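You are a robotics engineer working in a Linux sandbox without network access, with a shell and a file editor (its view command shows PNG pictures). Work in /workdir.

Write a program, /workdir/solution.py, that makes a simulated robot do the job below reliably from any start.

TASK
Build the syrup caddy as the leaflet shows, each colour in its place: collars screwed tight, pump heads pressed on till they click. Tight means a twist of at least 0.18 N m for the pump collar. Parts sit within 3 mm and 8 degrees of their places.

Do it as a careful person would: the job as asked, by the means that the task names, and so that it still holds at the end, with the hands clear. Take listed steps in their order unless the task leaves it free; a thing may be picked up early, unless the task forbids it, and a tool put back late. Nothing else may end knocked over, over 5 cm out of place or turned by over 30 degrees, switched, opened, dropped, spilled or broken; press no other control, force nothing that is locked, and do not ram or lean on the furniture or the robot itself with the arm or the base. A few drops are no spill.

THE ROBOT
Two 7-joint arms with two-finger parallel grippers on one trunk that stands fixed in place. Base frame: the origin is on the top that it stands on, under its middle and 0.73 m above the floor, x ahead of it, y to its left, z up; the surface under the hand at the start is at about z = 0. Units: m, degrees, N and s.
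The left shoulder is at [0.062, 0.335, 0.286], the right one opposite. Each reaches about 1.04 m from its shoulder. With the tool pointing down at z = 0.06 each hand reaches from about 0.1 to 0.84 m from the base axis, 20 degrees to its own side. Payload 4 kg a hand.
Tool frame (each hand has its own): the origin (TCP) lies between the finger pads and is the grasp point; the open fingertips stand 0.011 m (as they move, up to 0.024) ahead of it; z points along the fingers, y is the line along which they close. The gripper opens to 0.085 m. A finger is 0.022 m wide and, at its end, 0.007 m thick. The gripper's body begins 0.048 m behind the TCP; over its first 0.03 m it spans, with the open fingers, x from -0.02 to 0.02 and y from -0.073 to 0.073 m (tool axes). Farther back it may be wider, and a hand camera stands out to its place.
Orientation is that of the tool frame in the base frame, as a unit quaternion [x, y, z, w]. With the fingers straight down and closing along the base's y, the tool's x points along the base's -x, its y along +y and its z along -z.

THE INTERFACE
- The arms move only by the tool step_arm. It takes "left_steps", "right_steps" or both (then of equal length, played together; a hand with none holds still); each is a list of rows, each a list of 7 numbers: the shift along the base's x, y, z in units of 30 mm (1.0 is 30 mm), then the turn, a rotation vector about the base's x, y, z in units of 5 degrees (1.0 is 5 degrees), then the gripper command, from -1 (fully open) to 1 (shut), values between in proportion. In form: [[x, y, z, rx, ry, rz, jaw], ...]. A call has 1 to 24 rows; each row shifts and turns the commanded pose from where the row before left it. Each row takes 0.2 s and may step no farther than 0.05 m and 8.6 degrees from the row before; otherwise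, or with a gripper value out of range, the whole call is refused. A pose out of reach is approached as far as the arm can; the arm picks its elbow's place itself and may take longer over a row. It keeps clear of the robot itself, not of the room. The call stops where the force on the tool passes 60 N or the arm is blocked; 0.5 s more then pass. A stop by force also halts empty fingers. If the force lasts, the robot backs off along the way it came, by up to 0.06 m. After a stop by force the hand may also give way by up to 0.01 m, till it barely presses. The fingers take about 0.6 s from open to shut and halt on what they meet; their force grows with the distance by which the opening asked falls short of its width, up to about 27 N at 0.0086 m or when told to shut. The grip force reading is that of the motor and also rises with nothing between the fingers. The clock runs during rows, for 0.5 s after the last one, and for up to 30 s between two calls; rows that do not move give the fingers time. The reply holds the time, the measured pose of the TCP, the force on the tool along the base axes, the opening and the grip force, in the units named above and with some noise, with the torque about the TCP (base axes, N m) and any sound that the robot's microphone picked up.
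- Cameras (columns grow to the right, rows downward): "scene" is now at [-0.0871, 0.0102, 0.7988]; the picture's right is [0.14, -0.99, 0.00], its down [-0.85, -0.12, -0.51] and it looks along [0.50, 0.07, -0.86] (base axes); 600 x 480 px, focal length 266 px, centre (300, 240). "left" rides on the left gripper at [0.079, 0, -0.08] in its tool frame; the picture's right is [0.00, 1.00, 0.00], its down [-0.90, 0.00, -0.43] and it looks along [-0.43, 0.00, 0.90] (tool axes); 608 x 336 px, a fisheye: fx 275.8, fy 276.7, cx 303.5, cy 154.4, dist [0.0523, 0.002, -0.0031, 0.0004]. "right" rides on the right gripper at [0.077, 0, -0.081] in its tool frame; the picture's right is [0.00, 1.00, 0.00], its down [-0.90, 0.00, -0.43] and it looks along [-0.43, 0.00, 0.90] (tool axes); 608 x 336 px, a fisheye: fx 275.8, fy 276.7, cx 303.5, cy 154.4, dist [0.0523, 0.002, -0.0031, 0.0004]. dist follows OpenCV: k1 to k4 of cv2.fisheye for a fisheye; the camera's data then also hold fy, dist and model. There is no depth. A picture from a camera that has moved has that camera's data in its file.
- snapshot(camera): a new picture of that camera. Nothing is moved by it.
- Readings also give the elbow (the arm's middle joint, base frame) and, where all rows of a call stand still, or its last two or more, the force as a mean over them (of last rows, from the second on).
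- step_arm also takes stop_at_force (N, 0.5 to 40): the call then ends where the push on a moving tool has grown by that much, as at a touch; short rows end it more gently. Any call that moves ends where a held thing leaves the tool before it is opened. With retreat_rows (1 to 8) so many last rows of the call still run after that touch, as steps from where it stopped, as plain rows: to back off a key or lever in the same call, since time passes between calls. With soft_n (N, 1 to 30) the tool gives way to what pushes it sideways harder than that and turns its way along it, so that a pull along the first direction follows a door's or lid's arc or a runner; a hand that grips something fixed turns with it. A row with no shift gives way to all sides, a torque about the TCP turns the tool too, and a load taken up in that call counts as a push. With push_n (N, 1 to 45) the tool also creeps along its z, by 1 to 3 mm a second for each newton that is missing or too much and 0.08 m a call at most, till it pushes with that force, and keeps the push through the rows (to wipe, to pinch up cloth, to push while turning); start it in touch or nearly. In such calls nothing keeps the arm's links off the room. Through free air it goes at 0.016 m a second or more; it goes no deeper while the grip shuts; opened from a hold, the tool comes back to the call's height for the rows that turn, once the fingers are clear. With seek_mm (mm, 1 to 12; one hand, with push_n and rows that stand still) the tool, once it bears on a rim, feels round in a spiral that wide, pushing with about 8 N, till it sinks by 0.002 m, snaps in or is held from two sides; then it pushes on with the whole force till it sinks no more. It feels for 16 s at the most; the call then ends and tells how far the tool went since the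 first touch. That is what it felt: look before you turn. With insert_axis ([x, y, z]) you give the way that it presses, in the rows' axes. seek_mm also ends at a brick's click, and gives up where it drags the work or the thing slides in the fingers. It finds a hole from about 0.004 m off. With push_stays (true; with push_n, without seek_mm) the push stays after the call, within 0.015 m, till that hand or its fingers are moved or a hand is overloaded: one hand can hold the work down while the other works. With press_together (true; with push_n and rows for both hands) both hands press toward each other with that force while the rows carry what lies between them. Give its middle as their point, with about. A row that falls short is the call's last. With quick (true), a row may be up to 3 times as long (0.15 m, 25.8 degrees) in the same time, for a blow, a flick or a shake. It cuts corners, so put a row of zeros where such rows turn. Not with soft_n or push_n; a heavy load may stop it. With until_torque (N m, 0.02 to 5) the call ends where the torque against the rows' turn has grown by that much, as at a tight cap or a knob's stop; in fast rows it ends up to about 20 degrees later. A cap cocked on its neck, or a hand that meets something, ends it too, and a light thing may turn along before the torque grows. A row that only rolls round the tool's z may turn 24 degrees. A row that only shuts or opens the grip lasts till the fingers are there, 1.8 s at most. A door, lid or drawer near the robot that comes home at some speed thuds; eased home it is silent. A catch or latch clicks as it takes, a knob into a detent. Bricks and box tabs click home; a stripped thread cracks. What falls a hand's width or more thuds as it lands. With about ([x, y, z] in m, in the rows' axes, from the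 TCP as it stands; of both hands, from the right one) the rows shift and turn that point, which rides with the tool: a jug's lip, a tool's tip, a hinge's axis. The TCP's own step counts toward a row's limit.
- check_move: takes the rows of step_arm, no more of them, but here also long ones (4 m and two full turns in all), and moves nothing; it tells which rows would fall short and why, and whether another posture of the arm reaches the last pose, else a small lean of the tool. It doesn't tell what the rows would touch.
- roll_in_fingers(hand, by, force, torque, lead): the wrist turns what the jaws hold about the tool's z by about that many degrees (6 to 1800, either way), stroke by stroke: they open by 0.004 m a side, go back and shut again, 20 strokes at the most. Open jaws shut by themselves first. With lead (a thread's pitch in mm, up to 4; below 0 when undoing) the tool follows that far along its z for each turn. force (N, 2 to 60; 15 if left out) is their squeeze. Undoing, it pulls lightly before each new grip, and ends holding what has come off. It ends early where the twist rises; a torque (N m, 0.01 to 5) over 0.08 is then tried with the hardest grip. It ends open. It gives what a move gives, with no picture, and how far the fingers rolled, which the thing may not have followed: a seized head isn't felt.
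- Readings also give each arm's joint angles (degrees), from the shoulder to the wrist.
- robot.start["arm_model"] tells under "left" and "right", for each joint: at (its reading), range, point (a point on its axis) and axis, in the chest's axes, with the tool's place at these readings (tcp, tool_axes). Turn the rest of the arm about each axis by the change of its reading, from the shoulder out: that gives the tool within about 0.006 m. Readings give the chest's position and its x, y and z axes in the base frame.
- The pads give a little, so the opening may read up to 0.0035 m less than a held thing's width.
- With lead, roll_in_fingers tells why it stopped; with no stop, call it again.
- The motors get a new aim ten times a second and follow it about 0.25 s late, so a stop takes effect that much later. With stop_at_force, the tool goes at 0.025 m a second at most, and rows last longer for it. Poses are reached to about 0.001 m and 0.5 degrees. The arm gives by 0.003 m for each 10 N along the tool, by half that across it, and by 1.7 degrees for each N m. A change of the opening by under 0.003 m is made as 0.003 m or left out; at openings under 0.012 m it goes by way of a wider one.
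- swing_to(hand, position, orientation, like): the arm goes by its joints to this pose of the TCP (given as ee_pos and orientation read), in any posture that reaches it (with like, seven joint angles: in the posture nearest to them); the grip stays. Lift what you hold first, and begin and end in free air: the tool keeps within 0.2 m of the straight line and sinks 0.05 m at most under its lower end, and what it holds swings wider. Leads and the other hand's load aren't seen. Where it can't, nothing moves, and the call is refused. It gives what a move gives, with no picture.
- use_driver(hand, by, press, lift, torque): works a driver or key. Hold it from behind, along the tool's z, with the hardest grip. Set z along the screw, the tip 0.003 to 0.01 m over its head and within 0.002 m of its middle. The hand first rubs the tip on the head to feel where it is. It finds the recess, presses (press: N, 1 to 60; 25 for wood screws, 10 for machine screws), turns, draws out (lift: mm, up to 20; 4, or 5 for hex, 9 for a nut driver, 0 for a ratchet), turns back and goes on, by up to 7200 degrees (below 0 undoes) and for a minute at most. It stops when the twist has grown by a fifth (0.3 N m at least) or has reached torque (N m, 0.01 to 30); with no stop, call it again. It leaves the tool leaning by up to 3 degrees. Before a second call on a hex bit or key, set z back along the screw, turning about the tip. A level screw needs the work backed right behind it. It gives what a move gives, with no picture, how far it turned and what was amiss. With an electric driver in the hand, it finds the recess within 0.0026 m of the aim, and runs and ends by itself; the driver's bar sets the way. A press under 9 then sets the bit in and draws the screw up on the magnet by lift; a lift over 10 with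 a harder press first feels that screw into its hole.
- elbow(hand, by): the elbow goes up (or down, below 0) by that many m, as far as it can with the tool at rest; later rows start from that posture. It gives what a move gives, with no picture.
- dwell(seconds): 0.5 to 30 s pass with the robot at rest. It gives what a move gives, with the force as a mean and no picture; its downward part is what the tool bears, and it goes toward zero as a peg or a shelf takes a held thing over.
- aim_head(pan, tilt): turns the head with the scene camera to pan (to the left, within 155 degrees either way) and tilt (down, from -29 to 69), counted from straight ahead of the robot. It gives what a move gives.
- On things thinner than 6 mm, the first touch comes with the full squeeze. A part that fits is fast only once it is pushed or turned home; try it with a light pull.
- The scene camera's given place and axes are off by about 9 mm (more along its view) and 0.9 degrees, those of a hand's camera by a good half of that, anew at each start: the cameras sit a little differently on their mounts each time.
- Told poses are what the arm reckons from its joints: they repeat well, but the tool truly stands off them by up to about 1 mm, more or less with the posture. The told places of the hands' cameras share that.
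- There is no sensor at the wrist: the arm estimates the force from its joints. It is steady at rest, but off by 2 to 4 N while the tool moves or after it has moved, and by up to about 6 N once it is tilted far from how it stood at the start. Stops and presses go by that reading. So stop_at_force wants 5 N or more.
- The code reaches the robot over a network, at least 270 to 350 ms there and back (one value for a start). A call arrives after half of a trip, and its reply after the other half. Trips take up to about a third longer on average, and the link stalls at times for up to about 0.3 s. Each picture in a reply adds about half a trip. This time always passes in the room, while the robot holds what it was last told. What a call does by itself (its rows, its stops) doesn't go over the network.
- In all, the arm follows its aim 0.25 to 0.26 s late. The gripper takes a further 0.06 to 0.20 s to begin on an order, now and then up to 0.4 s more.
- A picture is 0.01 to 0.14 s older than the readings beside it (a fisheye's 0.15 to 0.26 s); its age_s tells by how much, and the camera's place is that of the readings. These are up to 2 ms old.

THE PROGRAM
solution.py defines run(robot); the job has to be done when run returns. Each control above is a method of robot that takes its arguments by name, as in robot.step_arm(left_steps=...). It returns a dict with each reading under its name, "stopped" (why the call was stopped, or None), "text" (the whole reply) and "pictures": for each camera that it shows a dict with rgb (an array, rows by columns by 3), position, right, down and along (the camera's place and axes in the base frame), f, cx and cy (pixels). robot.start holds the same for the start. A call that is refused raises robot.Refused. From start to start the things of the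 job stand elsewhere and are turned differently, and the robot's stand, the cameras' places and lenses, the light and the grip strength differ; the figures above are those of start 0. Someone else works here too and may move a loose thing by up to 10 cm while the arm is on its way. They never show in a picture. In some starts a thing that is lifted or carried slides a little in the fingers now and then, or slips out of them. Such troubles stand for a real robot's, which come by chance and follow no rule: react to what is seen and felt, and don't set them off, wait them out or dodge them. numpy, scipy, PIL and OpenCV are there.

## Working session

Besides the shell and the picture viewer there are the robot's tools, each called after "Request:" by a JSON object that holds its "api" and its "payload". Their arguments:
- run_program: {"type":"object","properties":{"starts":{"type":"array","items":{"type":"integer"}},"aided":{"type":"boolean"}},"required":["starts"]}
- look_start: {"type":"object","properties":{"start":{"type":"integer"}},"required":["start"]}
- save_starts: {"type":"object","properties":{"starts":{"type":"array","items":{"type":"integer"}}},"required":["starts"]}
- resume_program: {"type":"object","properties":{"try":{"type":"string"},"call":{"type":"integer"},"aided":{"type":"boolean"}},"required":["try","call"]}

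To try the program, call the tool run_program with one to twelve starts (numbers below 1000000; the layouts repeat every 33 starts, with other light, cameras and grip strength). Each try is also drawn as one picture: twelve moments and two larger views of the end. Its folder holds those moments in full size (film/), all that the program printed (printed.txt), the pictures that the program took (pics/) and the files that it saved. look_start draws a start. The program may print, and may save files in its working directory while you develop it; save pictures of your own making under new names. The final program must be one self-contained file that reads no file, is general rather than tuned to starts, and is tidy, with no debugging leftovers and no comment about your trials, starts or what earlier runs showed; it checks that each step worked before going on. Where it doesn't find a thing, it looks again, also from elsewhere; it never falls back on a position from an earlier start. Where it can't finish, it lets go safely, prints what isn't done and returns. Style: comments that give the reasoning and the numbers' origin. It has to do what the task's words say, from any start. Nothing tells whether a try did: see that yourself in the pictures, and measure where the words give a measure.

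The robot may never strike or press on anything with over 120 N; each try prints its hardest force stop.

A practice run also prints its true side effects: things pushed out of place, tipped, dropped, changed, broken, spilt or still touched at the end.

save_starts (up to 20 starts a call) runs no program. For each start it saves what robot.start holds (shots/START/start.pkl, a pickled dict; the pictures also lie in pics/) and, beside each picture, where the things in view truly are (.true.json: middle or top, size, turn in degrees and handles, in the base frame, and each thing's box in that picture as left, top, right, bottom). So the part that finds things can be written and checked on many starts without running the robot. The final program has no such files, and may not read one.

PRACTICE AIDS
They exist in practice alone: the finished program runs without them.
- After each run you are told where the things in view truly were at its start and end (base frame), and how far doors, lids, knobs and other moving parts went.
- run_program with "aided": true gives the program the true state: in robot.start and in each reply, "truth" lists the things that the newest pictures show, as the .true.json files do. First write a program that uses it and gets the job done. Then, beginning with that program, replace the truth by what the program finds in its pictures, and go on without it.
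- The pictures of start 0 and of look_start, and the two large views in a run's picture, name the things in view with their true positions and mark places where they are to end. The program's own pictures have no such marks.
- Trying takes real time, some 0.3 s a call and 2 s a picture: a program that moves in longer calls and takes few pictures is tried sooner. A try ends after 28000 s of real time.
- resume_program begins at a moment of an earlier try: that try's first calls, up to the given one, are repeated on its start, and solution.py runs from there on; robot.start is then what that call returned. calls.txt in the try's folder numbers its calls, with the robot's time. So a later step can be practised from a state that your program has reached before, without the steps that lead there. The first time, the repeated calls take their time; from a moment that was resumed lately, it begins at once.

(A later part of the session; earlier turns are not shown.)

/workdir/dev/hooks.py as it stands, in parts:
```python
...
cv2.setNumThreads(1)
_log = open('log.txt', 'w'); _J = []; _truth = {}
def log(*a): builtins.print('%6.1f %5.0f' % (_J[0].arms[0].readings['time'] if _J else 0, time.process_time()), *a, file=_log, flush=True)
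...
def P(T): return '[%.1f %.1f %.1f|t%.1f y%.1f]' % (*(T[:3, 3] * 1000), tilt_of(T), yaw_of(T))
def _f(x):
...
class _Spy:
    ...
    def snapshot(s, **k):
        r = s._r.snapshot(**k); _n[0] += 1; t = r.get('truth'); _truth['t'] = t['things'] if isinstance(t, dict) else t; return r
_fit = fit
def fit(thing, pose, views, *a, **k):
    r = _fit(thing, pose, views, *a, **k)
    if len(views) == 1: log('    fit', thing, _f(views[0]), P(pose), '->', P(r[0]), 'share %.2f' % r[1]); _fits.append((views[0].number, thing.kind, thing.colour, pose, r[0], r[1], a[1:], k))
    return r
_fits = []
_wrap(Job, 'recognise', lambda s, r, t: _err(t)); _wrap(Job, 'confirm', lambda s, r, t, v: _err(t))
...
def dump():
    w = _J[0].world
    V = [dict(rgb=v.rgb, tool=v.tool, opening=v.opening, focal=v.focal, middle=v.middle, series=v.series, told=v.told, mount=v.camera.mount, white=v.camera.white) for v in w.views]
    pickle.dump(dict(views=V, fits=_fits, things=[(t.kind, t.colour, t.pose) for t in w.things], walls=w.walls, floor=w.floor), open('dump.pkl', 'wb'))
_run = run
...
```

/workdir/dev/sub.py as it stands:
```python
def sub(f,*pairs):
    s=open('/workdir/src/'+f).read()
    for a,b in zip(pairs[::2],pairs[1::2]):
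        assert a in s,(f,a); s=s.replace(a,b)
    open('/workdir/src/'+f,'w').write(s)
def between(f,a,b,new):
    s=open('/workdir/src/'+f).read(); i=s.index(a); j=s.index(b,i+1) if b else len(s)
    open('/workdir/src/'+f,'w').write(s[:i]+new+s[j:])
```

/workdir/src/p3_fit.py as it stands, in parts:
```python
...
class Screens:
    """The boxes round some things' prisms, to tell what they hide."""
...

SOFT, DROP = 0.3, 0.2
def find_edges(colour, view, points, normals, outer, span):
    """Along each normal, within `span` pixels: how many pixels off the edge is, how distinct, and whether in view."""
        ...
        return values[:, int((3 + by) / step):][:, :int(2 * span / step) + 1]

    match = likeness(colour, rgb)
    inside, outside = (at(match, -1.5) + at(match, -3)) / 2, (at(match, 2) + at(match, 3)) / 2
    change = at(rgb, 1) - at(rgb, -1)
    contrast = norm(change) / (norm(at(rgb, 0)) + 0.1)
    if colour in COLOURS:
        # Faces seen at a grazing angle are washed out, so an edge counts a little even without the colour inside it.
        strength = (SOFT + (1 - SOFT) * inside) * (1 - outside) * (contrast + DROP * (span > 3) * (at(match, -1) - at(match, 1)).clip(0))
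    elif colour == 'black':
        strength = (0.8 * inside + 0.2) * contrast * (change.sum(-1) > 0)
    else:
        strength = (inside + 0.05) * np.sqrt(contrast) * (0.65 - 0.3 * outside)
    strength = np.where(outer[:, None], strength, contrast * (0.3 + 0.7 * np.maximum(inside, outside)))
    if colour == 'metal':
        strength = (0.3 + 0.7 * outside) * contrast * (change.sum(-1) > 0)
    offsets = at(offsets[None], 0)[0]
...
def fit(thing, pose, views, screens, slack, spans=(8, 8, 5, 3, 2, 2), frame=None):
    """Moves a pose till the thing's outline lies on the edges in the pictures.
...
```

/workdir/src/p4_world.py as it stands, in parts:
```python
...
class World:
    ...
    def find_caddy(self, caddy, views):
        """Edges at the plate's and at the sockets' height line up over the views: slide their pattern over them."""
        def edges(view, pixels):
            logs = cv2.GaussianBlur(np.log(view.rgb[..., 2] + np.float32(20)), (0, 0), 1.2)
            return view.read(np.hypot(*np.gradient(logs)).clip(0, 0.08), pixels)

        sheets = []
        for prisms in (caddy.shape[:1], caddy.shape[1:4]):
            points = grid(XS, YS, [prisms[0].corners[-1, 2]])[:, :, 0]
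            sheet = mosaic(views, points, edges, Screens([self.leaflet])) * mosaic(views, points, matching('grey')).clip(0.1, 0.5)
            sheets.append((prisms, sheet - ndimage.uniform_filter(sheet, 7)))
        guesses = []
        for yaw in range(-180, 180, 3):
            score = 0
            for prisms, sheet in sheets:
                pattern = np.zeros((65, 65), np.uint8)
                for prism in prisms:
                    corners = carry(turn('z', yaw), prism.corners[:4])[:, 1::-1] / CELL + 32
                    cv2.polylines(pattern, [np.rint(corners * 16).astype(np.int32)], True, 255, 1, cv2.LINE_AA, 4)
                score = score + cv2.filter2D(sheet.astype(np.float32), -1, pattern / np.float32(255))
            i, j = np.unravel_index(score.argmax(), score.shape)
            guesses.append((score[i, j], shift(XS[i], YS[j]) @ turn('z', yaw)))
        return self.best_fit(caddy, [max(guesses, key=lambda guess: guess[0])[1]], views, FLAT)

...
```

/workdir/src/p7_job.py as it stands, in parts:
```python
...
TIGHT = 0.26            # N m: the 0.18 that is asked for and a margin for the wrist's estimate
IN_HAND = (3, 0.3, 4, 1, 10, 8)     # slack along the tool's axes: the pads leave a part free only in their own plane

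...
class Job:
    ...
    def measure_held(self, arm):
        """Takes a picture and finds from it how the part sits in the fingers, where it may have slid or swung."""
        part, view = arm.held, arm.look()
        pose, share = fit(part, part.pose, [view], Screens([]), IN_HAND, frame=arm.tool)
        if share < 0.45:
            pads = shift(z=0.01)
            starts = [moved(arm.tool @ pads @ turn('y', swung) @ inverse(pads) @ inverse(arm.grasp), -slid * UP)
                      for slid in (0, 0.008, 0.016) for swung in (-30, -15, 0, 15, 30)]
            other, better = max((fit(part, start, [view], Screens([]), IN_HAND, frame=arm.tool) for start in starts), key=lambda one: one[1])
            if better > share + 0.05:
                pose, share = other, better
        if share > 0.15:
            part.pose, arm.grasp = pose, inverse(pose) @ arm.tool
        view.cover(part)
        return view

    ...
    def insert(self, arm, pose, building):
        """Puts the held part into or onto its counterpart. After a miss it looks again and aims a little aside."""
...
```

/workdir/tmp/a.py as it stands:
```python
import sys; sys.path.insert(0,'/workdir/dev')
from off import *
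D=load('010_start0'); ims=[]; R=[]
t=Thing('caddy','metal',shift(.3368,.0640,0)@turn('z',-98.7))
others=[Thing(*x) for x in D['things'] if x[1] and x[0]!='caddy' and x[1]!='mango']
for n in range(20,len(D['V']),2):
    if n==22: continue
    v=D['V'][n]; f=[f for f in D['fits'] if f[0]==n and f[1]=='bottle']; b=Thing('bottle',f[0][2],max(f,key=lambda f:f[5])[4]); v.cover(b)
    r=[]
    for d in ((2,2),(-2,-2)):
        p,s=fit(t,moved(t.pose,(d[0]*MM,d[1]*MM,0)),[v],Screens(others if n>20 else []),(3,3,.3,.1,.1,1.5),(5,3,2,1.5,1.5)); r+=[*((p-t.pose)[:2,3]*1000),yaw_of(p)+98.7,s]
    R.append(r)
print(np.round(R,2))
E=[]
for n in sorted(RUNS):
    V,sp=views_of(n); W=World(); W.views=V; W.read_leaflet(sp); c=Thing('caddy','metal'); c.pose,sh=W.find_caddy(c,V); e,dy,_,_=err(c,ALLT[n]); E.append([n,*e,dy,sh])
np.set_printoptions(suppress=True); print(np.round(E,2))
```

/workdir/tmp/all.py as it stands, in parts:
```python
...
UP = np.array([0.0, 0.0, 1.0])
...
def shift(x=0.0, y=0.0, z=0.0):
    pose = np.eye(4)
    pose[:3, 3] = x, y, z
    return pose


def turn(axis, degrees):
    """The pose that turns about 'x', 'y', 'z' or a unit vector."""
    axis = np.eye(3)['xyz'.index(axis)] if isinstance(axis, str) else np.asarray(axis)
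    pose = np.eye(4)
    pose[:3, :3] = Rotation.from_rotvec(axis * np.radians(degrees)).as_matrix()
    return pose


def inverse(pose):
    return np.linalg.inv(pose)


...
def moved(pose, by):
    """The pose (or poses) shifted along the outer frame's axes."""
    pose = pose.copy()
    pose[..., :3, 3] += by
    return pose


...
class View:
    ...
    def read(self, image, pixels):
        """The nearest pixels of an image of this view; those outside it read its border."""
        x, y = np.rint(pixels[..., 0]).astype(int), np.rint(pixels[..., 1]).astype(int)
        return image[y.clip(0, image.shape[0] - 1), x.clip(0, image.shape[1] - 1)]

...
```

```bash
cd /workdir; cat > tmp/e.py <<'EOF'
import sys; sys.path.insert(0,'/workdir/dev')
from sub import *
sub('p4_world.py',"prism.corners[:4])[:, 1::-1]","prism.corners[:len(prism.corners) // 2])[:, 1::-1]")
sub('p3_fit.py',"SOFT, DROP = 0.3, 0.2\n","","(SOFT + (1 - SOFT) * inside)","(0.3 + 0.7 * inside)","DROP *","0.2 *")
sub('p7_job.py',"IN_HAND = (3, 0.3, 4, 1, 10, 8)     # slack along the tool's axes: the pads leave a part free only in their own plane",
"""IN_HAND = (3, 0.5, 4, 1.5, 10, 8)   # slack along the tool's axes: the pads leave a part free only in their own plane
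LOOSE = (3, 1.5, 4, 4, 8, 6)        # but they hold a bottle on its round shoulder, where it can also rock""")
between('p7_job.py',"        pose, share = fit(part, part.pose, [view], Screens([]), IN_HAND","        if share > 0.15:",
"""        slack = LOOSE if part.kind == 'bottle' else IN_HAND
        pose, share = search(part, part.pose, view, Screens([]), slack, arm.tool)
        if share < 0.45:
            pads = shift(z=0.01)
            starts = [moved(arm.tool @ pads @ turn('y', swung) @ inverse(pads) @ inverse(arm.grasp), -slid * UP)
                      for slid in (0, 0.008, 0.016) for swung in (-30, -15, 0, 15, 30)]
            other, better = max((search(part, start, view, Screens([]), slack, arm.tool, 2) for start in starts), key=lambda one: one[1])
            if better > share + 0.05:
                pose, share = other, better
""")
s=open('/workdir/dev/hooks.py').read()
s=s.replace("""    if len(views) == 1: log('    fit', thing, _f(views[0]), P(pose), '->', P(r[0]), 'share %.2f' % r[1]); _fits.append((views[0].number, thing.kind, thing.colour, pose, r[0], r[1], a[1:], k))
    return r
""","""    if len(views) == 1 and not _quiet: _note('fit', thing, views[0], pose, r, a[1:])
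    return r
def _note(w, thing, v, pose, r, a): log('    ' + w, thing, _f(v), P(pose), '->', P(r[0]), 'share %.2f' % r[1]); _fits.append((v.number, thing.kind, thing.colour, pose, r[0], r[1], a))
_search = search; _quiet = []
def search(thing, pose, view, *a):
    _quiet.append(1); r = _search(thing, pose, view, *a); _quiet.pop()
    if len(a) < 4: _note('search', thing, view, pose, r, a[1:])
    return r
""")
s=s.replace("else t; return r","else t; _truths.append(_truth['t']); return r").replace("_J = [];","_J = []; _truths = [];").replace("fits=_fits,","fits=_fits, truths=_truths,")
open('/workdir/dev/hooks.py','w').write(s)
EOF
python3 tmp/e.py; sed -i '/^D=load/,/^print(np.round(R/d' tmp/a.py; OMP_NUM_THREADS=1 python3 tmp/a.py; sh dev/mk.sh
```

```text
[[ 0.    0.73 -0.26 -0.17  0.4   0.56]
 [ 1.   -0.64 -0.   -0.51 -0.19  0.58]
 [ 2.   -0.06 -0.79 -1.32  0.1   0.56]
 [ 4.   -0.3   1.42 -0.54 -0.07  0.6 ]
 [ 5.   -0.37  0.4  -0.34 -0.7   0.57]
 [ 6.    0.12  0.26 -1.25  0.35  0.6 ]
 [ 8.    0.44 -2.19 -1.51 -0.28  0.6 ]
 [11.    0.87  0.75 -0.81  0.26  0.59]
 [12.    1.17  0.66 -0.67 -0.11  0.63]
 [13.    0.61 -0.05 -0.92  0.22  0.58]
 [15.   -0.39  0.18 -1.28  0.14  0.59]
 [20.    1.63  0.3  -0.84 -0.39  0.58]
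 [24.    1.7  -1.21 -0.57  0.13  0.61]
 [27.    0.82  0.08 -0.74  0.39  0.53]
 [29.    0.19  0.04 -0.92 -0.13  0.54]
 [30.   -0.79 -0.58 -0.47 -0.17  0.58]]
1733 solution.py
```

Request:
{"api": "run_program", "payload": {"starts": [0,2,3,20], "aided": true}}

```text
start 0: the program ran to its end; ended at 1828 s after 641 calls; force stops 0; side effects: none; picture: runs/011_start0/film.png
truly, at the start (base frame, m): syrup caddy middle [0.337, 0.064, 0.023], turned -99.0 degrees; lime pump bottle middle [0.422, 0.333, 0.062], turned 111.0 degrees; syrup pump middle [0.255, -0.149, 0.078], turned -88.0 degrees; lime name plate middle [0.346, -0.265, 0.027], turned -88.0 degrees; mango pump bottle middle [0.35, 0.461, 0.062], turned 137.0 degrees; syrup pump middle [0.341, -0.146, 0.078], turned -88.0 degrees; mango name plate middle [0.432, -0.262, 0.027], turned -88.0 degrees; ginger pump bottle middle [0.333, 0.299, 0.062], turned -53.0 degrees; syrup pump middle [0.427, -0.143, 0.078], turned -88.0 degrees; ginger name plate middle [0.26, -0.268, 0.027], turned -88.0 degrees; pump collar middle [0.184, 0.306, 0.02], turned 113.0 degrees; pump head middle [0.486, -0.367, 0.012], turned -99.0 degrees; pump collar middle [0.454, -0.008, 0.011], turned -146.0 degrees; pump head middle [0.276, -0.359, 0.012], turned 76.0 degrees; pump collar middle [0.453, 0.127, 0.011], turned -112.0 degrees; pump head middle [0.343, -0.203, 0.021], turned -88.0 degrees
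truly, at the end (base frame, m): syrup caddy middle [0.337, 0.064, 0.023], turned -99.0 degrees; lime pump bottle middle [0.366, 0.148, 0.066], turned -8.0 degrees; syrup pump middle [0.255, -0.149, 0.078], turned -88.0 degrees; lime name plate middle [0.346, -0.265, 0.027], turned -88.0 degrees; mango pump bottle middle [0.353, 0.061, 0.066], turned 82.0 degrees; syrup pump middle [0.367, 0.148, 0.092], turned -105.0 degrees; mango name plate middle [0.432, -0.262, 0.027], turned -88.0 degrees; ginger pump bottle middle [0.34, -0.026, 0.066], turned -98.0 degrees; syrup pump middle [0.427, -0.143, 0.078], turned -88.0 degrees; ginger name plate middle [0.26, -0.268, 0.027], turned -88.0 degrees; pump collar middle [0.184, 0.306, 0.02], turned 113.0 degrees; pump head middle [0.486, -0.365, 0.012], turned -96.0 degrees; pump collar middle [0.454, -0.008, 0.011], turned -146.0 degrees; pump head middle [0.276, -0.359, 0.012], turned 76.0 degrees; pump collar middle [0.453, 0.127, 0.011], turned -112.0 degrees; pump head middle [0.343, -0.203, 0.021], turned -88.0 degrees
Trying again: the lime bottle slipped out of the fingers.
Trying again: the lime bottle slipped out of the fingers.
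Trying again: the right arm was stopped: stopped (right hand): the held thing left the tool; the commanded pose is now the measured one.
Trying again: the lime bottle slipped out of the fingers.
Trying again: the white pump doesn't keep still for a grasp.
Trying again: the white pump can't be found.
Trying again: the white pump can't be found.
Trying again: the white pump can't be found.
Trying again: no way was found to get the white pump to its place.
Trying again: no way was found to get the white pump to its place.
Stopped: the white pump couldn't be built in. Not done: white pump, white pump, black collar, black collar, black collar, lime head, mango head, ginger head, lime plate, mango plate, ginger plate

start 2: the program ran to its end; ended at 991 s after 333 calls; force stops 0; side effects: sp head0 is still touched; picture: runs/011_start2/film.png
truly, at the start (base frame, m): syrup caddy middle [0.38, -0.05, 0.023], turned -90.0 degrees; lime pump bottle middle [0.389, 0.392, 0.053], turned -154.0 degrees; syrup pump middle [0.298, -0.261, 0.078], turned -86.0 degrees; lime name plate middle [0.392, -0.374, 0.027], turned -86.0 degrees; mango pump bottle middle [0.619, 0.272, 0.053], turned -91.0 degrees; syrup pump middle [0.384, -0.255, 0.078], turned -86.0 degrees; mango name plate middle [0.478, -0.368, 0.027], turned -86.0 degrees; ginger pump bottle middle [0.486, 0.076, 0.053], turned -13.0 degrees; syrup pump middle [0.47, -0.249, 0.078], turned -86.0 degrees; ginger name plate middle [0.307, -0.38, 0.027], turned -86.0 degrees; pump collar middle [0.269, 0.04, 0.011], turned 62.0 degrees; pump head middle [0.265, -0.449, 0.012], turned -174.0 degrees; pump collar middle [0.366, 0.144, 0.02], turned -149.0 degrees; pump head middle [0.562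, -0.349, 0.012], turned 170.0 degrees; pump collar middle [0.42, 0.307, 0.02], turned 16.0 degrees; pump head middle [0.387, -0.312, 0.021], turned -86.0 degrees
truly, at the end (base frame, m): syrup caddy middle [0.38, -0.05, 0.023], turned -90.0 degrees; lime pump bottle middle [0.313, -0.312, 0.3], turned 151.0 degrees; syrup pump middle [0.397, -0.138, 0.092], turned -50.0 degrees; lime name plate middle [0.393, -0.374, 0.027], turned -86.0 degrees; mango pump bottle middle [0.396, -0.05, 0.066], turned -180.0 degrees; syrup pump middle [0.396, -0.05, 0.092], turned -51.0 degrees; mango name plate middle [0.479, -0.368, 0.027], turned -86.0 degrees; ginger pump bottle middle [0.396, -0.138, 0.066], turned -90.0 degrees; syrup pump middle [0.317, -0.312, 0.326], turned -96.0 degrees; ginger name plate middle [0.307, -0.38, 0.027], turned -86.0 degrees; pump collar middle [0.396, -0.138, 0.116], turned 159.0 degrees; pump head middle [0.32, -0.303, 0.4], turned -121.0 degrees; pump collar middle [0.396, -0.05, 0.116], turned -122.0 degrees; pump head middle [0.562, -0.349, 0.012], turned 170.0 degrees; pump collar middle [0.322, -0.31, 0.35], turned -59.0 degrees; pump head middle [0.387, -0.312, 0.021], turned -86.0 degrees
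Trying again: the right hand doesn't get to its place.
Trying again: no way was found to get the lime head to its place.
Trying again: no way was found to get the lime head to its place.
Trying again: no way was found to get the lime head to its place.
Trying again: no way was found to get the lime head to its place.
Trying again: no way was found to get the lime head to its place.
Stopped: the lime head couldn't be built in. Not done: lime head, mango head, ginger head, lime plate, mango plate, ginger plate

start 3: the program ran to its end; ended at 130 s after 39 calls; force stops 0; side effects: none; picture: runs/011_start3/film.png
truly, at the start (base frame, m): syrup caddy middle [0.354, 0.02, 0.023], turned -105.0 degrees; lime pump bottle middle [0.238, 0.435, 0.053], turned -179.0 degrees; syrup pump middle [0.254, -0.215, 0.078], turned -90.0 degrees; lime name plate middle [0.34, -0.334, 0.027], turned -90.0 degrees; mango pump bottle middle [0.438, 0.417, 0.062], turned 32.0 degrees; syrup pump middle [0.34, -0.215, 0.078], turned -90.0 degrees; mango name plate middle [0.426, -0.334, 0.027], turned -90.0 degrees; ginger pump bottle middle [0.349, 0.398, 0.062], turned -10.0 degrees; syrup pump middle [0.426, -0.215, 0.078], turned -90.0 degrees; ginger name plate middle [0.254, -0.334, 0.027], turned -90.0 degrees; pump collar middle [0.286, 0.228, 0.02], turned -168.0 degrees; pump head middle [0.495, -0.393, 0.012], turned 75.0 degrees; pump collar middle [0.428, 0.327, 0.02], turned -77.0 degrees; pump head middle [0.108, -0.175, 0.012], turned 66.0 degrees; pump collar middle [0.627, 0.269, 0.011], turned -77.0 degrees; pump head middle [0.339, -0.272, 0.021], turned -90.0 degrees
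truly, at the end (base frame, m): syrup caddy middle [0.354, 0.02, 0.023], turned -105.0 degrees; lime pump bottle middle [0.238, 0.435, 0.053], turned -179.0 degrees; syrup pump middle [0.254, -0.215, 0.078], turned -90.0 degrees; lime name plate middle [0.34, -0.334, 0.027], turned -90.0 degrees; mango pump bottle middle [0.438, 0.417, 0.062], turned 32.0 degrees; syrup pump middle [0.34, -0.215, 0.078], turned -90.0 degrees; mango name plate middle [0.426, -0.334, 0.027], turned -90.0 degrees; ginger pump bottle middle [0.349, 0.398, 0.062], turned -10.0 degrees; syrup pump middle [0.426, -0.215, 0.078], turned -90.0 degrees; ginger name plate middle [0.254, -0.334, 0.027], turned -90.0 degrees; pump collar middle [0.286, 0.228, 0.02], turned -168.0 degrees; pump head middle [0.495, -0.393, 0.012], turned 75.0 degrees; pump collar middle [0.428, 0.327, 0.02], turned -77.0 degrees; pump head middle [0.108, -0.175, 0.012], turned 66.0 degrees; pump collar middle [0.627, 0.269, 0.011], turned -77.0 degrees; pump head middle [0.339, -0.272, 0.021], turned -90.0 degrees
Trying again: no way was found to get the lime bottle to its place.
Trying again: no way was found to get the lime bottle to its place.
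Trying again: no way was found to get the lime bottle to its place.
Trying again: no way was found to get the lime bottle to its place.
Trying again: no way was found to get the lime bottle to its place.
Trying again: no way was found to get the lime bottle to its place.
Stopped: the lime bottle couldn't be built in. Not done: lime bottle, mango bottle, ginger bottle, white pump, white pump, white pump, black collar, black collar, black collar, lime head, mango head, ginger

start 20: the program ran to its end; ended at 520 s after 218 calls; force stops 0; side effects: sp pump1 is still touched; picture: runs/011_start20/film.png
truly, at the start (base frame, m): syrup caddy middle [0.392, 0.04, 0.023], turned -89.0 degrees; lime pump bottle middle [0.659, 0.328, 0.053], turned 133.0 degrees; syrup pump middle [0.3, -0.161, 0.078], turned -91.0 degrees; lime name plate middle [0.384, -0.282, 0.027], turned -91.0 degrees; mango pump bottle middle [0.188, 0.389, 0.053], turned -100.0 degrees; syrup pump middle [0.386, -0.163, 0.078], turned -91.0 degrees; mango name plate middle [0.47, -0.283, 0.027], turned -91.0 degrees; ginger pump bottle middle [0.595, 0.452, 0.053], turned 51.0 degrees; syrup pump middle [0.472, -0.164, 0.078], turned -91.0 degrees; ginger name plate middle [0.298, -0.28, 0.027], turned -91.0 degrees; pump collar middle [0.273, 0.116, 0.011], turned 107.0 degrees; pump head middle [0.497, -0.07, 0.012], turned 82.0 degrees; pump collar middle [0.46, 0.27, 0.02], turned 19.0 degrees; pump head middle [0.579, -0.249, 0.012], turned 20.0 degrees; pump collar middle [0.503, 0.192, 0.011], turned 60.0 degrees; pump head middle [0.384, -0.22, 0.021], turned -91.0 degrees
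truly, at the end (base frame, m): syrup caddy middle [0.392, 0.04, 0.023], turned -89.0 degrees; lime pump bottle middle [0.407, 0.128, 0.066], turned 91.0 degrees; syrup pump middle [0.301, -0.161, 0.078], turned -91.0 degrees; lime name plate middle [0.385, -0.282, 0.027], turned -91.0 degrees; mango pump bottle middle [0.409, 0.04, 0.066], turned -179.0 degrees; syrup pump middle [0.335, -0.31, 0.34], turned 174.0 degrees; mango name plate middle [0.471, -0.283, 0.027], turned -91.0 degrees; ginger pump bottle middle [0.41, -0.048, 0.066], turned 1.0 degrees; syrup pump middle [0.407, 0.128, 0.092], turned -33.0 degrees; ginger name plate middle [0.299, -0.28, 0.027], turned -91.0 degrees; pump collar middle [0.273, 0.116, 0.011], turned 107.0 degrees; pump head middle [0.497, -0.07, 0.012], turned 82.0 degrees; pump collar middle [0.46, 0.27, 0.02], turned 19.0 degrees; pump head middle [0.579, -0.249, 0.012], turned 20.0 degrees; pump collar middle [0.503, 0.192, 0.011], turned 60.0 degrees; pump head middle [0.385, -0.22, 0.021], turned -91.0 degrees
Trying again: the white pump doesn't go in.
Trying again: no way was found to get the white pump to its place.
Trying again: no way was found to get the white pump to its place.
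Trying again: no way was found to get the white pump to its place.
Trying again: no way was found to get the white pump to its place.
Trying again: no way was found to get the white pump to its place.
Stopped: the white pump couldn't be built in. Not done: white pump, white pump, black collar, black collar, black collar, lime head, mango head, ginger head, lime plate, mango plate, ginger plate
```

```bash
cd /workdir; cat > dev/L <<'EOF'
#!/bin/sh
# L run from to [grep -v pattern]
awk -v a=$2 -v b=$3 '$1>=a && $1<=b' /workdir/runs/$1/log.txt | grep -Ev "${4:-ZZZ}" | sed -E "s/\{'(left|right)_steps': /{/; s/'stop_at_force'/sf/; s/ q \[[^]]*\]//; s/stopped in row ([0-9]+) \((left|right) hand\): the force on the tool changed by as much as asked.*/TOUCH\1/; s/^ *([0-9]+)\.[0-9] +[0-9]+ +/\1 /; s/step_arm/st/; s/swing_to/sw/; s/ \{\}//" | cut -c1-${W:-200}
EOF
chmod +x dev/L; dev/L 011_start2 95 1000 ' (step_arm|swing_to) ' | head -120
```

```text
138 = recognise (mango plate) -> 0.6121 [478.7 -369.5 9.4|t0.1 y94.1] ERR[ 0.7 -1.5  0.4] true t0 y-86.0
138 = sits_right (lime bottle [387.4 393.0 1.7|t0.4 y25.4]) -> False 
138 > build_in (lime bottle)
138 = to_pick (lime bottle) -> (left G(0, 15, 0) build [396.0 36.9 12.3|t0.2 y90.2]) 
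151 fit lime bottle v21 [387.4 393.0 1.7|t0.4 y25.4] -> [386.9 393.7 1.0|t0.4 y25.3] share 0.65
151 fit lime bottle v21 [387.2 393.3 1.9|t0.6 y25.3] -> [387.3 393.4 1.9|t0.5 y25.2] share 0.61
151 = confirm (lime bottle v21) -> True [387.3 393.4 1.9|t0.5 y25.2] ERR[-1.5  1.   1.9] true t0 y-154.0
164 search lime bottle v22 [386.4 393.5 175.4|t0.6 y25.1] -> [384.9 392.4 175.5|t0.6 y26.9] share 0.63
164 = measure_held (left) -> v22 [384.9 392.4 175.5|t0.6 y26.9] ERR[-1.6  0.3  2.5] true t0 y-154.0 inhand [19.5 1.9 81.7|t164.8 y-91.7]
164 = to_go_on (left) -> (build [396.0 36.9 12.3|t0.2 y0.2]) 
164 > insert (left [396.0 36.9 12.3|t0.2 y0.2] True)
173 search lime bottle v23 [395.8 37.4 60.2|t0.2 y0.1] -> [395.7 36.2 60.4|t0.6 y0.3] share 0.63
173 = measure_held (left) -> v23 [395.7 36.2 60.4|t0.6 y0.3] ERR[-1.4  0.8  2.4] true t1 y179.0 inhand [20.5 2.0 81.1|t164.2 y-91.8]
173 fit metal caddy v23 [380.4 -51.2 -0.5|t0.2 y-89.8] -> [379.3 -50.1 -0.4|t0.2 y-89.8] share 0.41
173 = measure_seat (lime bottle v23) -> [395.0 38.0 12.4|t0.2 y-89.8] caddy [379.3 -50.1 -0.4|t0.2 y-89.8] ERR[-0.8  0.  -0.9] true t0 y-90.0
181 = lower (left [395.0 38.0 12.4|t0.2 y0.2] 0.032 15) -> 0.00333 
184 search lime bottle v24 [395.2 39.0 58.8|t0.1 y0.0] -> [395.8 40.3 57.3|t1.1 y-2.2] share 0.62
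184 = measure_held (left) -> v24 [395.8 40.3 57.3|t1.1 y-2.2] ERR[-2.2  1.7  0.3] true t0 y179.0 inhand [19.6 1.5 83.0|t164.0 y-89.9]
184 fit metal caddy v24 [379.3 -50.1 -0.4|t0.2 y-89.8] -> [379.0 -49.9 -0.3|t0.2 y-89.9] share 0.41
184 = measure_seat (lime bottle v24) -> [394.9 38.1 12.5|t0.2 y-89.9] caddy [379.0 -49.9 -0.3|t0.2 y-89.9] ERR[-1.   0.1 -0.8] true t0 y-90.0
192 = lower (left [394.9 38.1 12.5|t0.2 y0.1] 0.032 15) -> 0.001956 
196 fit metal caddy v25 [379.0 -49.9 -0.3|t0.2 y-89.9] -> [378.4 -49.3 -0.3|t0.2 y-90.3] share 0.41
196 = measure_seat (lime bottle v25) -> [394.9 38.7 12.4|t0.2 y-90.3] caddy [378.4 -49.3 -0.3|t0.2 y-90.3] ERR[-1.6  0.8 -0.8] true t0 y-90.0
196 fit lime bottle v25 [394.9 38.7 12.4|t0.2 y-0.3] -> [393.3 40.6 12.5|t0.5 y1.3] share 0.65
196 = sits_right (lime bottle [393.3 40.6 12.5|t0.5 y1.3]) -> True 
196 = sits_right (mango bottle [618.5 272.2 1.7|t0.3 y88.9]) -> False 
196 > build_in (mango bottle)
196 = to_pick (mango bottle) -> (left G(0, 0, 0) build [394.4 -49.3 12.7|t0.2 y-0.3]) 
206 fit mango bottle v26 [618.5 272.2 1.7|t0.3 y88.9] -> [617.1 271.1 1.6|t0.2 y89.0] share 0.68
206 fit mango bottle v26 [617.5 271.9 2.4|t0.4 y88.7] -> [617.3 271.4 2.5|t0.4 y89.1] share 0.68
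206 = confirm (mango bottle v26) -> True [617.3 271.4 2.5|t0.4 y89.1] ERR[-1.5 -0.8  2.5] true t0 y-91.0
218 search mango bottle v27 [617.1 271.1 174.2|t0.3 y89.3] -> [615.8 270.7 172.7|t0.6 y89.6] share 0.63
218 = measure_held (left) -> v27 [615.8 270.7 172.7|t0.6 y89.6] ERR[-2.8 -0.7  0.7] true t0 y-91.0 inhand [-1.3 0.4 85.9|t179.6 y-90.3]
218 = to_go_on (left) -> (build [394.4 -49.3 12.7|t0.2 y-0.3]) 
218 > insert (left [394.4 -49.3 12.7|t0.2 y-0.3] True)
228 search mango bottle v28 [395.0 -49.7 59.9|t0.5 y-0.4] -> [393.5 -50.7 59.6|t0.6 y-0.7] share 0.55
228 = measure_held (left) -> v28 [393.5 -50.7 59.6|t0.6 y-0.7] ERR[-1.6  1.8  0.6] true t1 y179.0 inhand [-0.3 1.9 86.2|t179.7 y-89.9]
228 fit metal caddy v28 [378.4 -49.3 -0.3|t0.2 y-90.3] -> [378.5 -49.0 -0.3|t0.2 y-90.2] share 0.56
228 = measure_seat (mango bottle v28) -> [394.4 -49.0 12.7|t0.2 y-90.2] caddy [378.5 -49.0 -0.3|t0.2 y-90.2] ERR[-1.6  1.1 -0.8] true t0 y-90.0
236 = lower (left [394.4 -49.0 12.7|t0.2 y-0.2] 0.032 15) -> 0.0007617 
239 fit metal caddy v29 [378.5 -49.0 -0.3|t0.2 y-90.2] -> [378.7 -49.4 -0.3|t0.2 y-90.1] share 0.50
239 = measure_seat (mango bottle v29) -> [394.7 -49.4 12.7|t0.2 y-90.1] caddy [378.7 -49.4 -0.3|t0.2 y-90.1] ERR[-1.4  0.7 -0.8] true t0 y-90.0
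239 fit mango bottle v29 [394.7 -49.4 12.7|t0.2 y-0.1] -> [395.5 -49.1 13.0|t0.2 y-0.8] share 0.64
239 = sits_right (mango bottle [395.5 -49.1 13.0|t0.2 y-0.8]) -> True 
239 = sits_right (ginger bottle [487.4 76.2 -0.1|t0.4 y76.7]) -> False 
239 > build_in (ginger bottle)
239 = to_pick (ginger bottle) -> (right G(0, 0, 0) build [394.5 -137.4 13.0|t0.2 y179.9]) 
254 fit ginger bottle v30 [487.4 76.2 -0.1|t0.4 y76.7] -> [486.0 74.5 0.0|t0.1 y77.4] share 0.73
254 fit ginger bottle v30 [484.9 77.0 3.3|t1.0 y75.8] -> [487.2 75.7 3.2|t1.1 y76.6] share 0.62
254 = confirm (ginger bottle v30) -> True [487.2 75.7 3.2|t1.1 y76.6] ERR[ 1.2 -1.3  3.2] true t0 y-13.0
267 search ginger bottle v31 [486.0 74.9 173.9|t0.7 y76.8] -> [485.3 74.5 170.7|t0.5 y76.5] share 0.65
267 = measure_held (right) -> v31 [485.3 74.5 170.7|t0.5 y76.5] ERR[ 0.4 -0.9  0.7] true t0 y-13.0 inhand [-0.6 0.7 87.6|t179.7 y-89.7]
267 = to_go_on (right) -> (build [394.5 -137.4 13.0|t0.2 y-0.1]) 
267 > insert (right [394.5 -137.4 13.0|t0.2 y-0.1] True)
278 search ginger bottle v32 [394.5 -137.6 60.3|t0.3 y-0.3] -> [394.9 -137.9 60.1|t0.9 y-0.7] share 0.59
278 = measure_held (right) -> v32 [394.9 -137.9 60.1|t0.9 y-0.7] ERR[ 0.3 -0.2  0.1] true t1 y-90.0 inhand [-0.3 0.3 87.8|t179.1 y-89.3]
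278 fit metal caddy v32 [378.7 -49.4 -0.3|t0.2 y-90.1] -> [381.3 -50.6 -0.3|t0.2 y-90.4] share 0.52
278 = measure_seat (ginger bottle v32) -> [396.6 -138.7 13.0|t0.2 y-90.4] caddy [381.3 -50.6 -0.3|t0.2 y-90.4] ERR[ 1.3 -0.6 -0.8] true t0 y-90.0
285 = lower (right [396.6 -138.7 13.0|t0.2 y-0.4] 0.032 15) -> 0.0003125 
288 fit metal caddy v33 [381.3 -50.6 -0.3|t0.2 y-90.4] -> [381.1 -50.6 -0.3|t0.2 y-90.3] share 0.48
288 = measure_seat (ginger bottle v33) -> [396.6 -138.6 13.0|t0.2 y-90.3] caddy [381.1 -50.6 -0.3|t0.2 y-90.3] ERR[ 1.  -0.5 -0.8] true t0 y-90.0
288 fit ginger bottle v33 [396.6 -138.6 13.0|t0.2 y-0.3] -> [397.3 -138.1 13.3|t0.5 y-0.1] share 0.63
288 = sits_right (ginger bottle [397.3 -138.1 13.3|t0.5 y-0.1]) -> True 
288 = sits_right (white pump [470.2 -251.1 9.4|t0.3 y1.6]) -> False 
288 > build_in (white pump)
288 = to_pick (white pump) -> (right G(0, 0, 0) build [397.5 37.4 22.5|t0.2 y44.7]) 
298 fit white pump v34 [470.2 -251.1 9.4|t0.3 y1.6] -> [470.6 -250.7 9.4|t0.3 y1.7] share 0.59
298 = confirm (white pump v34) -> True [470.6 -250.7 9.4|t0.3 y1.6] ERR[ 0.8 -1.4  0.4] true t0 y-86.0
311 search white pump v35 [470.3 -250.6 174.5|t0.4 y1.6] -> [471.2 -248.9 172.4|t0.8 y-3.3] share 0.66
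311 = measure_held (right) -> v35 [471.2 -248.9 172.4|t0.8 y-3.3] ERR[ 1.2  0.1 -1.6] true t0 y-86.0 inhand [-2.0 -0.0 131.5|t178.9 y-115.1]
311 = to_go_on (right) -> (build [397.5 37.4 22.5|t0.2 y14.7]) 
311 > insert (right [397.5 37.4 22.5|t0.2 y14.7] True)
317 search white pump v36 [397.7 37.0 133.1|t0.1 y14.6] -> [397.9 36.6 134.1|t0.1 y13.1] share 0.62
317 = measure_held (right) -> v36 [397.9 36.6 134.1|t0.1 y13.1] ERR[ 0.8 -0.4 -0.9] true t1 y-68.0 inhand [-1.5 -0.3 130.6|t179.0 y-113.7]
317 fit metal caddy v36 [381.1 -50.6 -0.3|t0.2 y-90.3] -> [381.1 -50.7 -0.3|t0.2 y-90.4] share 0.64
317 fit lime bottle v36 [396.0 39.1 12.5|t0.5 y1.2] -> [396.1 38.1 12.4|t0.6 y1.1] share 0.59
317 = measure_seat (white pump v36) -> [397.1 38.4 22.4|t0.2 y-90.4] caddy [381.1 -50.7 -0.3|t0.2 y-90.4] ERR[ 1.1 -0.6 -0.8] true t0 y-90.0
332 = lower (right [397.1 38.4 22.4|t0.2 y14.7] 0.096 8) -> 0.0006167 
334 fit metal caddy v37 [381.1 -50.7 -0.3|t0.2 y-90.4] -> [381.0 -50.9 -0.4|t0.2 y-90.2] share 0.58
334 fit lime bottle v37 [395.8 37.9 12.4|t0.5 y1.3] -> [396.3 37.2 12.4|t0.6 y1.0] share 0.49
334 = measure_seat (white pump v37) -> [397.4 37.6 22.4|t0.2 y-90.2] caddy [381.0 -50.9 -0.4|t0.2 y-90.2] ERR[ 1.  -0.9 -0.9] true t0 y-90.0
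334 fit white pump v37 [396.7 38.2 22.4|t0.2 y14.9] -> [396.9 38.5 22.5|t0.2 y15.0] share 0.70
334 = sits_right (white pump [396.9 38.5 22.5|t0.2 y15.0]) -> True 
334 = sits_right (white pump [384.6 -256.7 9.3|t0.2 y1.2]) -> False 
334 > build_in (white pump)
334 = to_pick (white pump) -> (right G(0, 0, 0) build [397.0 -50.9 22.6|t0.2 y29.8]) 
342 fit white pump v38 [384.6 -256.7 9.3|t0.2 y1.2] -> [385.4 -256.1 9.3|t0.2 y1.3] share 0.78
342 = confirm (white pump v38) -> True [385.4 -256.1 9.3|t0.2 y1.2] ERR[ 1.5 -1.   0.3] true t0 y-86.0
354 search white pump v39 [383.9 -255.0 187.2|t0.3 y1.2] -> [385.9 -254.3 185.5|t0.5 y-4.2] share 0.62
354 = measure_held (right) -> v39 [385.9 -254.3 185.5|t0.5 y-4.2] ERR[ 1.8  0.1 -2.5] true t0 y-86.0 inhand [-1.9 -0.9 131.2|t179.4 y-129.7]
354 = to_go_on (right) -> (build [397.0 -50.9 22.6|t0.2 y29.8]) 
354 > insert (right [397.0 -50.9 22.6|t0.2 y29.8] True)
361 search white pump v40 [397.5 -50.6 133.8|t0.4 y30.0] -> [397.3 -49.1 136.4|t2.5 y29.6] share 0.49
361 = measure_held (right) -> v40 [397.3 -49.1 136.4|t2.5 y29.6] ERR[ 0.8 -0.   1.3] true t1 y-52.0 inhand [-3.3 -0.5 128.6|t176.9 y-129.2]
361 fit metal caddy v40 [381.0 -50.9 -0.4|t0.2 y-90.2] -> [381.6 -51.1 -0.4|t0.2 y-90.2] share 0.68
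361 fit mango bottle v40 [398.4 -50.8 12.9|t0.2 y-0.9] -> [397.8 -51.5 12.9|t0.3 y-1.0] share 0.67
361 = measure_seat (white pump v40) -> [397.5 -51.0 22.6|t0.2 y-90.2] caddy [381.6 -51.1 -0.4|t0.2 y-90.2] ERR[ 1.5 -1.  -0.9] true t0 y-90.0
375 = lower (right [397.5 -51.0 22.6|t0.2 y29.8] 0.096 8) -> 0.001998 
378 fit metal caddy v41 [381.6 -51.1 -0.4|t0.2 y-90.2] -> [381.3 -50.9 -0.5|t0.2 y-90.1] share 0.64
378 fit mango bottle v41 [397.6 -51.3 12.8|t0.3 y-0.9] -> [397.5 -51.6 12.8|t0.1 y-0.8] share 0.55
378 = measure_seat (white pump v41) -> [397.5 -51.4 22.6|t0.2 y-90.1] caddy [381.3 -50.9 -0.5|t0.2 y-90.1] ERR[ 1.3 -0.8 -1. ] true t0 y-90.0
378 fit white pump v41 [397.3 -50.8 22.6|t0.2 y29.9] -> [397.4 -51.0 22.6|t0.3 y29.6] share 0.70
378 = sits_right (white pump [397.4 -51.0 22.6|t0.3 y29.6]) -> True 
378 = sits_right (white pump [298.7 -262.6 9.2|t0.1 y-3.0]) -> False 
378 > build_in (white pump)
378 = to_pick (white pump) -> (right G(0, 0, 0) build [397.1 -138.9 22.8|t0.2 y14.9]) 
386 fit white pump v42 [298.7 -262.6 9.2|t0.1 y-3.0] -> [299.5 -261.8 9.3|t0.1 y-2.6] share 0.79
386 = confirm (white pump v42) -> True [299.5 -261.8 9.3|t0.1 y-3.0] ERR[ 0.7 -0.7  0.3] true t0 y-86.0
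398 search white pump v43 [298.7 -262.6 187.9|t0.4 y-2.8] -> [299.0 -262.2 186.4|t0.4 y-0.2] share 0.62
398 = measure_held (right) -> v43 [299.0 -262.2 186.4|t0.4 y-0.2] ERR[ 1.3 -0.6 -0.6] true t1 y-85.0 inhand [-0.5 0.0 131.0|t179.3 y-137.6]
398 = to_go_on (right) -> (build [397.1 -138.9 22.8|t0.2 y29.9]) 
398 > insert (right [397.1 -138.9 22.8|t0.2 y29.9] True)
404 search white pump v44 [396.7 -139.7 134.6|t0.2 y29.9] -> [396.5 -140.1 134.5|t0.4 y29.9] share 0.59
404 = measure_held (right) -> v44 [396.5 -140.1 134.5|t0.4 y29.9] ERR[ 0.6 -0.6 -1.5] true t0 y-55.0 inhand [-0.1 0.0 131.1|t179.5 y-137.5]
404 fit metal caddy v44 [381.3 -50.9 -0.5|t0.2 y-90.1] -> [381.2 -50.3 -0.5|t0.2 y-90.2] share 0.69
404 fit ginger bottle v44 [397.6 -137.8 13.1|t0.6 y-0.0] -> [397.7 -138.4 13.1|t0.6 y-0.1] share 0.67
404 = measure_seat (white pump v44) -> [396.7 -138.7 22.8|t0.2 y-90.2] caddy [381.2 -50.3 -0.5|t0.2 y-90.2] ERR[ 1.1 -0.2 -1. ] true t0 y-90.0
419 = lower (right [396.7 -138.7 22.8|t0.2 y29.9] 0.096 8) -> -0.0005826 
421 fit metal caddy v45 [381.2 -50.3 -0.5|t0.2 y-90.2] -> [381.6 -50.6 -0.5|t0.2 y-90.3] share 0.64
421 fit ginger bottle v45 [398.0 -138.7 13.1|t0.6 y-0.2] -> [397.6 -139.0 13.1|t0.7 y-0.3] share 0.50
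```

```bash
cd /workdir; W=170 dev/L 011_start2 425 560 ' (step_arm|swing_to) |fit metal|sits_right|measure_seat|to_go_on|> insert|measure_held' | head -40;  echo; W=190 dev/L 011_start2 870 992 'fit metal|sits_right|to_go_on' | tail -32
```

```text
442 fit black collar v46 [418.7 307.3 8.6|t0.1 y2.9] -> [417.3 307.0 8.4|t1.7 y3.1] share 0.62
442 fit black collar v46 [418.3 306.9 9.1|t0.1 y-0.9] -> [418.1 306.9 9.1|t0.4 y-1.2] share 0.58
442 = confirm (black collar v46) -> True [418.1 306.9 9.1|t0.4 y2.9] ERR[-1.8 -0.2 -0.4] true t0 y16.0
455 search black collar v47 [417.0 306.2 188.5|t0.7 y3.2] -> [415.5 306.1 187.4|t0.7 y0.6] share 0.76
459 search black collar v48 [397.7 37.5 195.3|t0.0 y-30.3] -> [397.5 36.7 196.1|t0.8 y-26.1] share 0.80
459 fit white pump v48 [393.3 38.8 22.4|t0.2 y15.4] -> [393.9 38.8 22.4|t0.2 y15.4] share 0.29
465 = lower (left [394.2 38.4 114.3|t0.2 y-30.3] 0.046 8) -> 0.01824 
468 search black collar v49 [394.5 37.7 194.6|t0.3 y-30.4] -> [394.7 37.3 194.8|t0.8 y-29.3] share 0.79
468 fit white pump v49 [394.2 39.6 22.4|t0.2 y15.2] -> [394.4 39.1 22.3|t0.3 y15.2] share 0.35
478 = lower (left [394.7 38.4 114.2|t0.2 y-30.3] 0.046 8) -> 0.0002552 
481 > tighten (left black collar)
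483 fit white pump v50 [394.1 38.7 22.3|t0.3 y15.1] -> [394.1 38.6 22.3|t0.3 y15.1] share 0.03
557 221 roll_in_fingers l {'by': 1200, 'force': 20, 'torque': 0.26, 'lead': 3} [395.4 38.2 136.2|t179.4 y105.1] F [1.2, -1.4, -1.7] w 0.0539  ('fingers rolled', 930.0) ('

979 326 st r {3, sf: 12} [395.8 35.0 225.3|t158.8 y29.4] F [-0.3, -0.1, -0.6] w 0.0273 
979 search lime head v67 [397.0 35.6 194.8|t0.3 y179.9] -> [398.0 36.3 196.6|t1.2 y179.9] share 0.79
979 = measure_held (right) -> v67 [398.0 36.3 196.6|t1.2 y179.9] ERR[ 0.8 -2.5 -3.1] true t9 y-91.0 inhand [-7.6 2.7 27.7|t158.9 y-147.8]
979 fit white pump v67 [396.3 36.5 22.2|t0.2 y14.9] -> [396.3 36.5 22.2|t0.2 y14.9] share 0.00
979 = measure_seat (lime head v67) -> [396.5 35.9 150.1|t0.2 y179.8] caddy [379.6 -52.4 -0.7|t0.2 y-90.2] ERR[-0.5 -2.3 -1.2] true t0 y-90.0
981 328 st r {1} [397.4 36.2 207.7|t157.7 y29.0] F [-1.4, -5.2, 23.8] w 0.0273  ('heard', 'snap')
982 329 st r {1} [396.2 37.6 198.8|t158.4 y28.7] F [-0.6, -5.2, 32.1] w 0.0273 
983 330 st r {1} [396.8 37.3 194.5|t158.4 y28.8] F [1.7, -1.2, 33.7] w 0.0273 
983 ! lower (right [396.5 36.9 155.1|t0.2 y179.8] 0.005 6) the right hand doesn't get to its place
983 ! insert (right [397.4 38.0 150.1|t0.2 y179.9] True) the right hand doesn't get to its place
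983 ! build_in (lime head) the right hand doesn't get to its place
983 PRINT Trying again: the right hand doesn't get to its place.
983 > build_in (lime head)
983 ! build_in (lime head) no way was found to get the lime head to its place
983 PRINT Trying again: no way was found to get the lime head to its place.
983 > build_in (lime head)
983 ! build_in (lime head) no way was found to get the lime head to its place
983 PRINT Trying again: no way was found to get the lime head to its place.
983 > build_in (lime head)
983 ! build_in (lime head) no way was found to get the lime head to its place
983 PRINT Trying again: no way was found to get the lime head to its place.
983 > build_in (lime head)
983 ! build_in (lime head) no way was found to get the lime head to its place
983 PRINT Trying again: no way was found to get the lime head to its place.
983 > build_in (lime head)
983 ! build_in (lime head) no way was found to get the lime head to its place
983 PRINT Trying again: no way was found to get the lime head to its place.
983 PRINT Stopped: the lime head couldn't be built in. Not done: lime head, mango head, ginger head, lime plate, mango plate, ginger plate
986 331 st r {1} [390.3 32.0 195.2|t160.2 y29.1] F [1.0, 1.7, 3.4] w 0.0273 
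987 332 st r {1} [396.6 37.1 214.9|t158.8 y28.9] F [0.0, 1.2, 1.0] w 0.0273 
991 333 sw r [330.1 -310.5 400.1|t179.7 y0.2] F [-0.6, 1.4, -0.3] w 0.0273 
991 end
```

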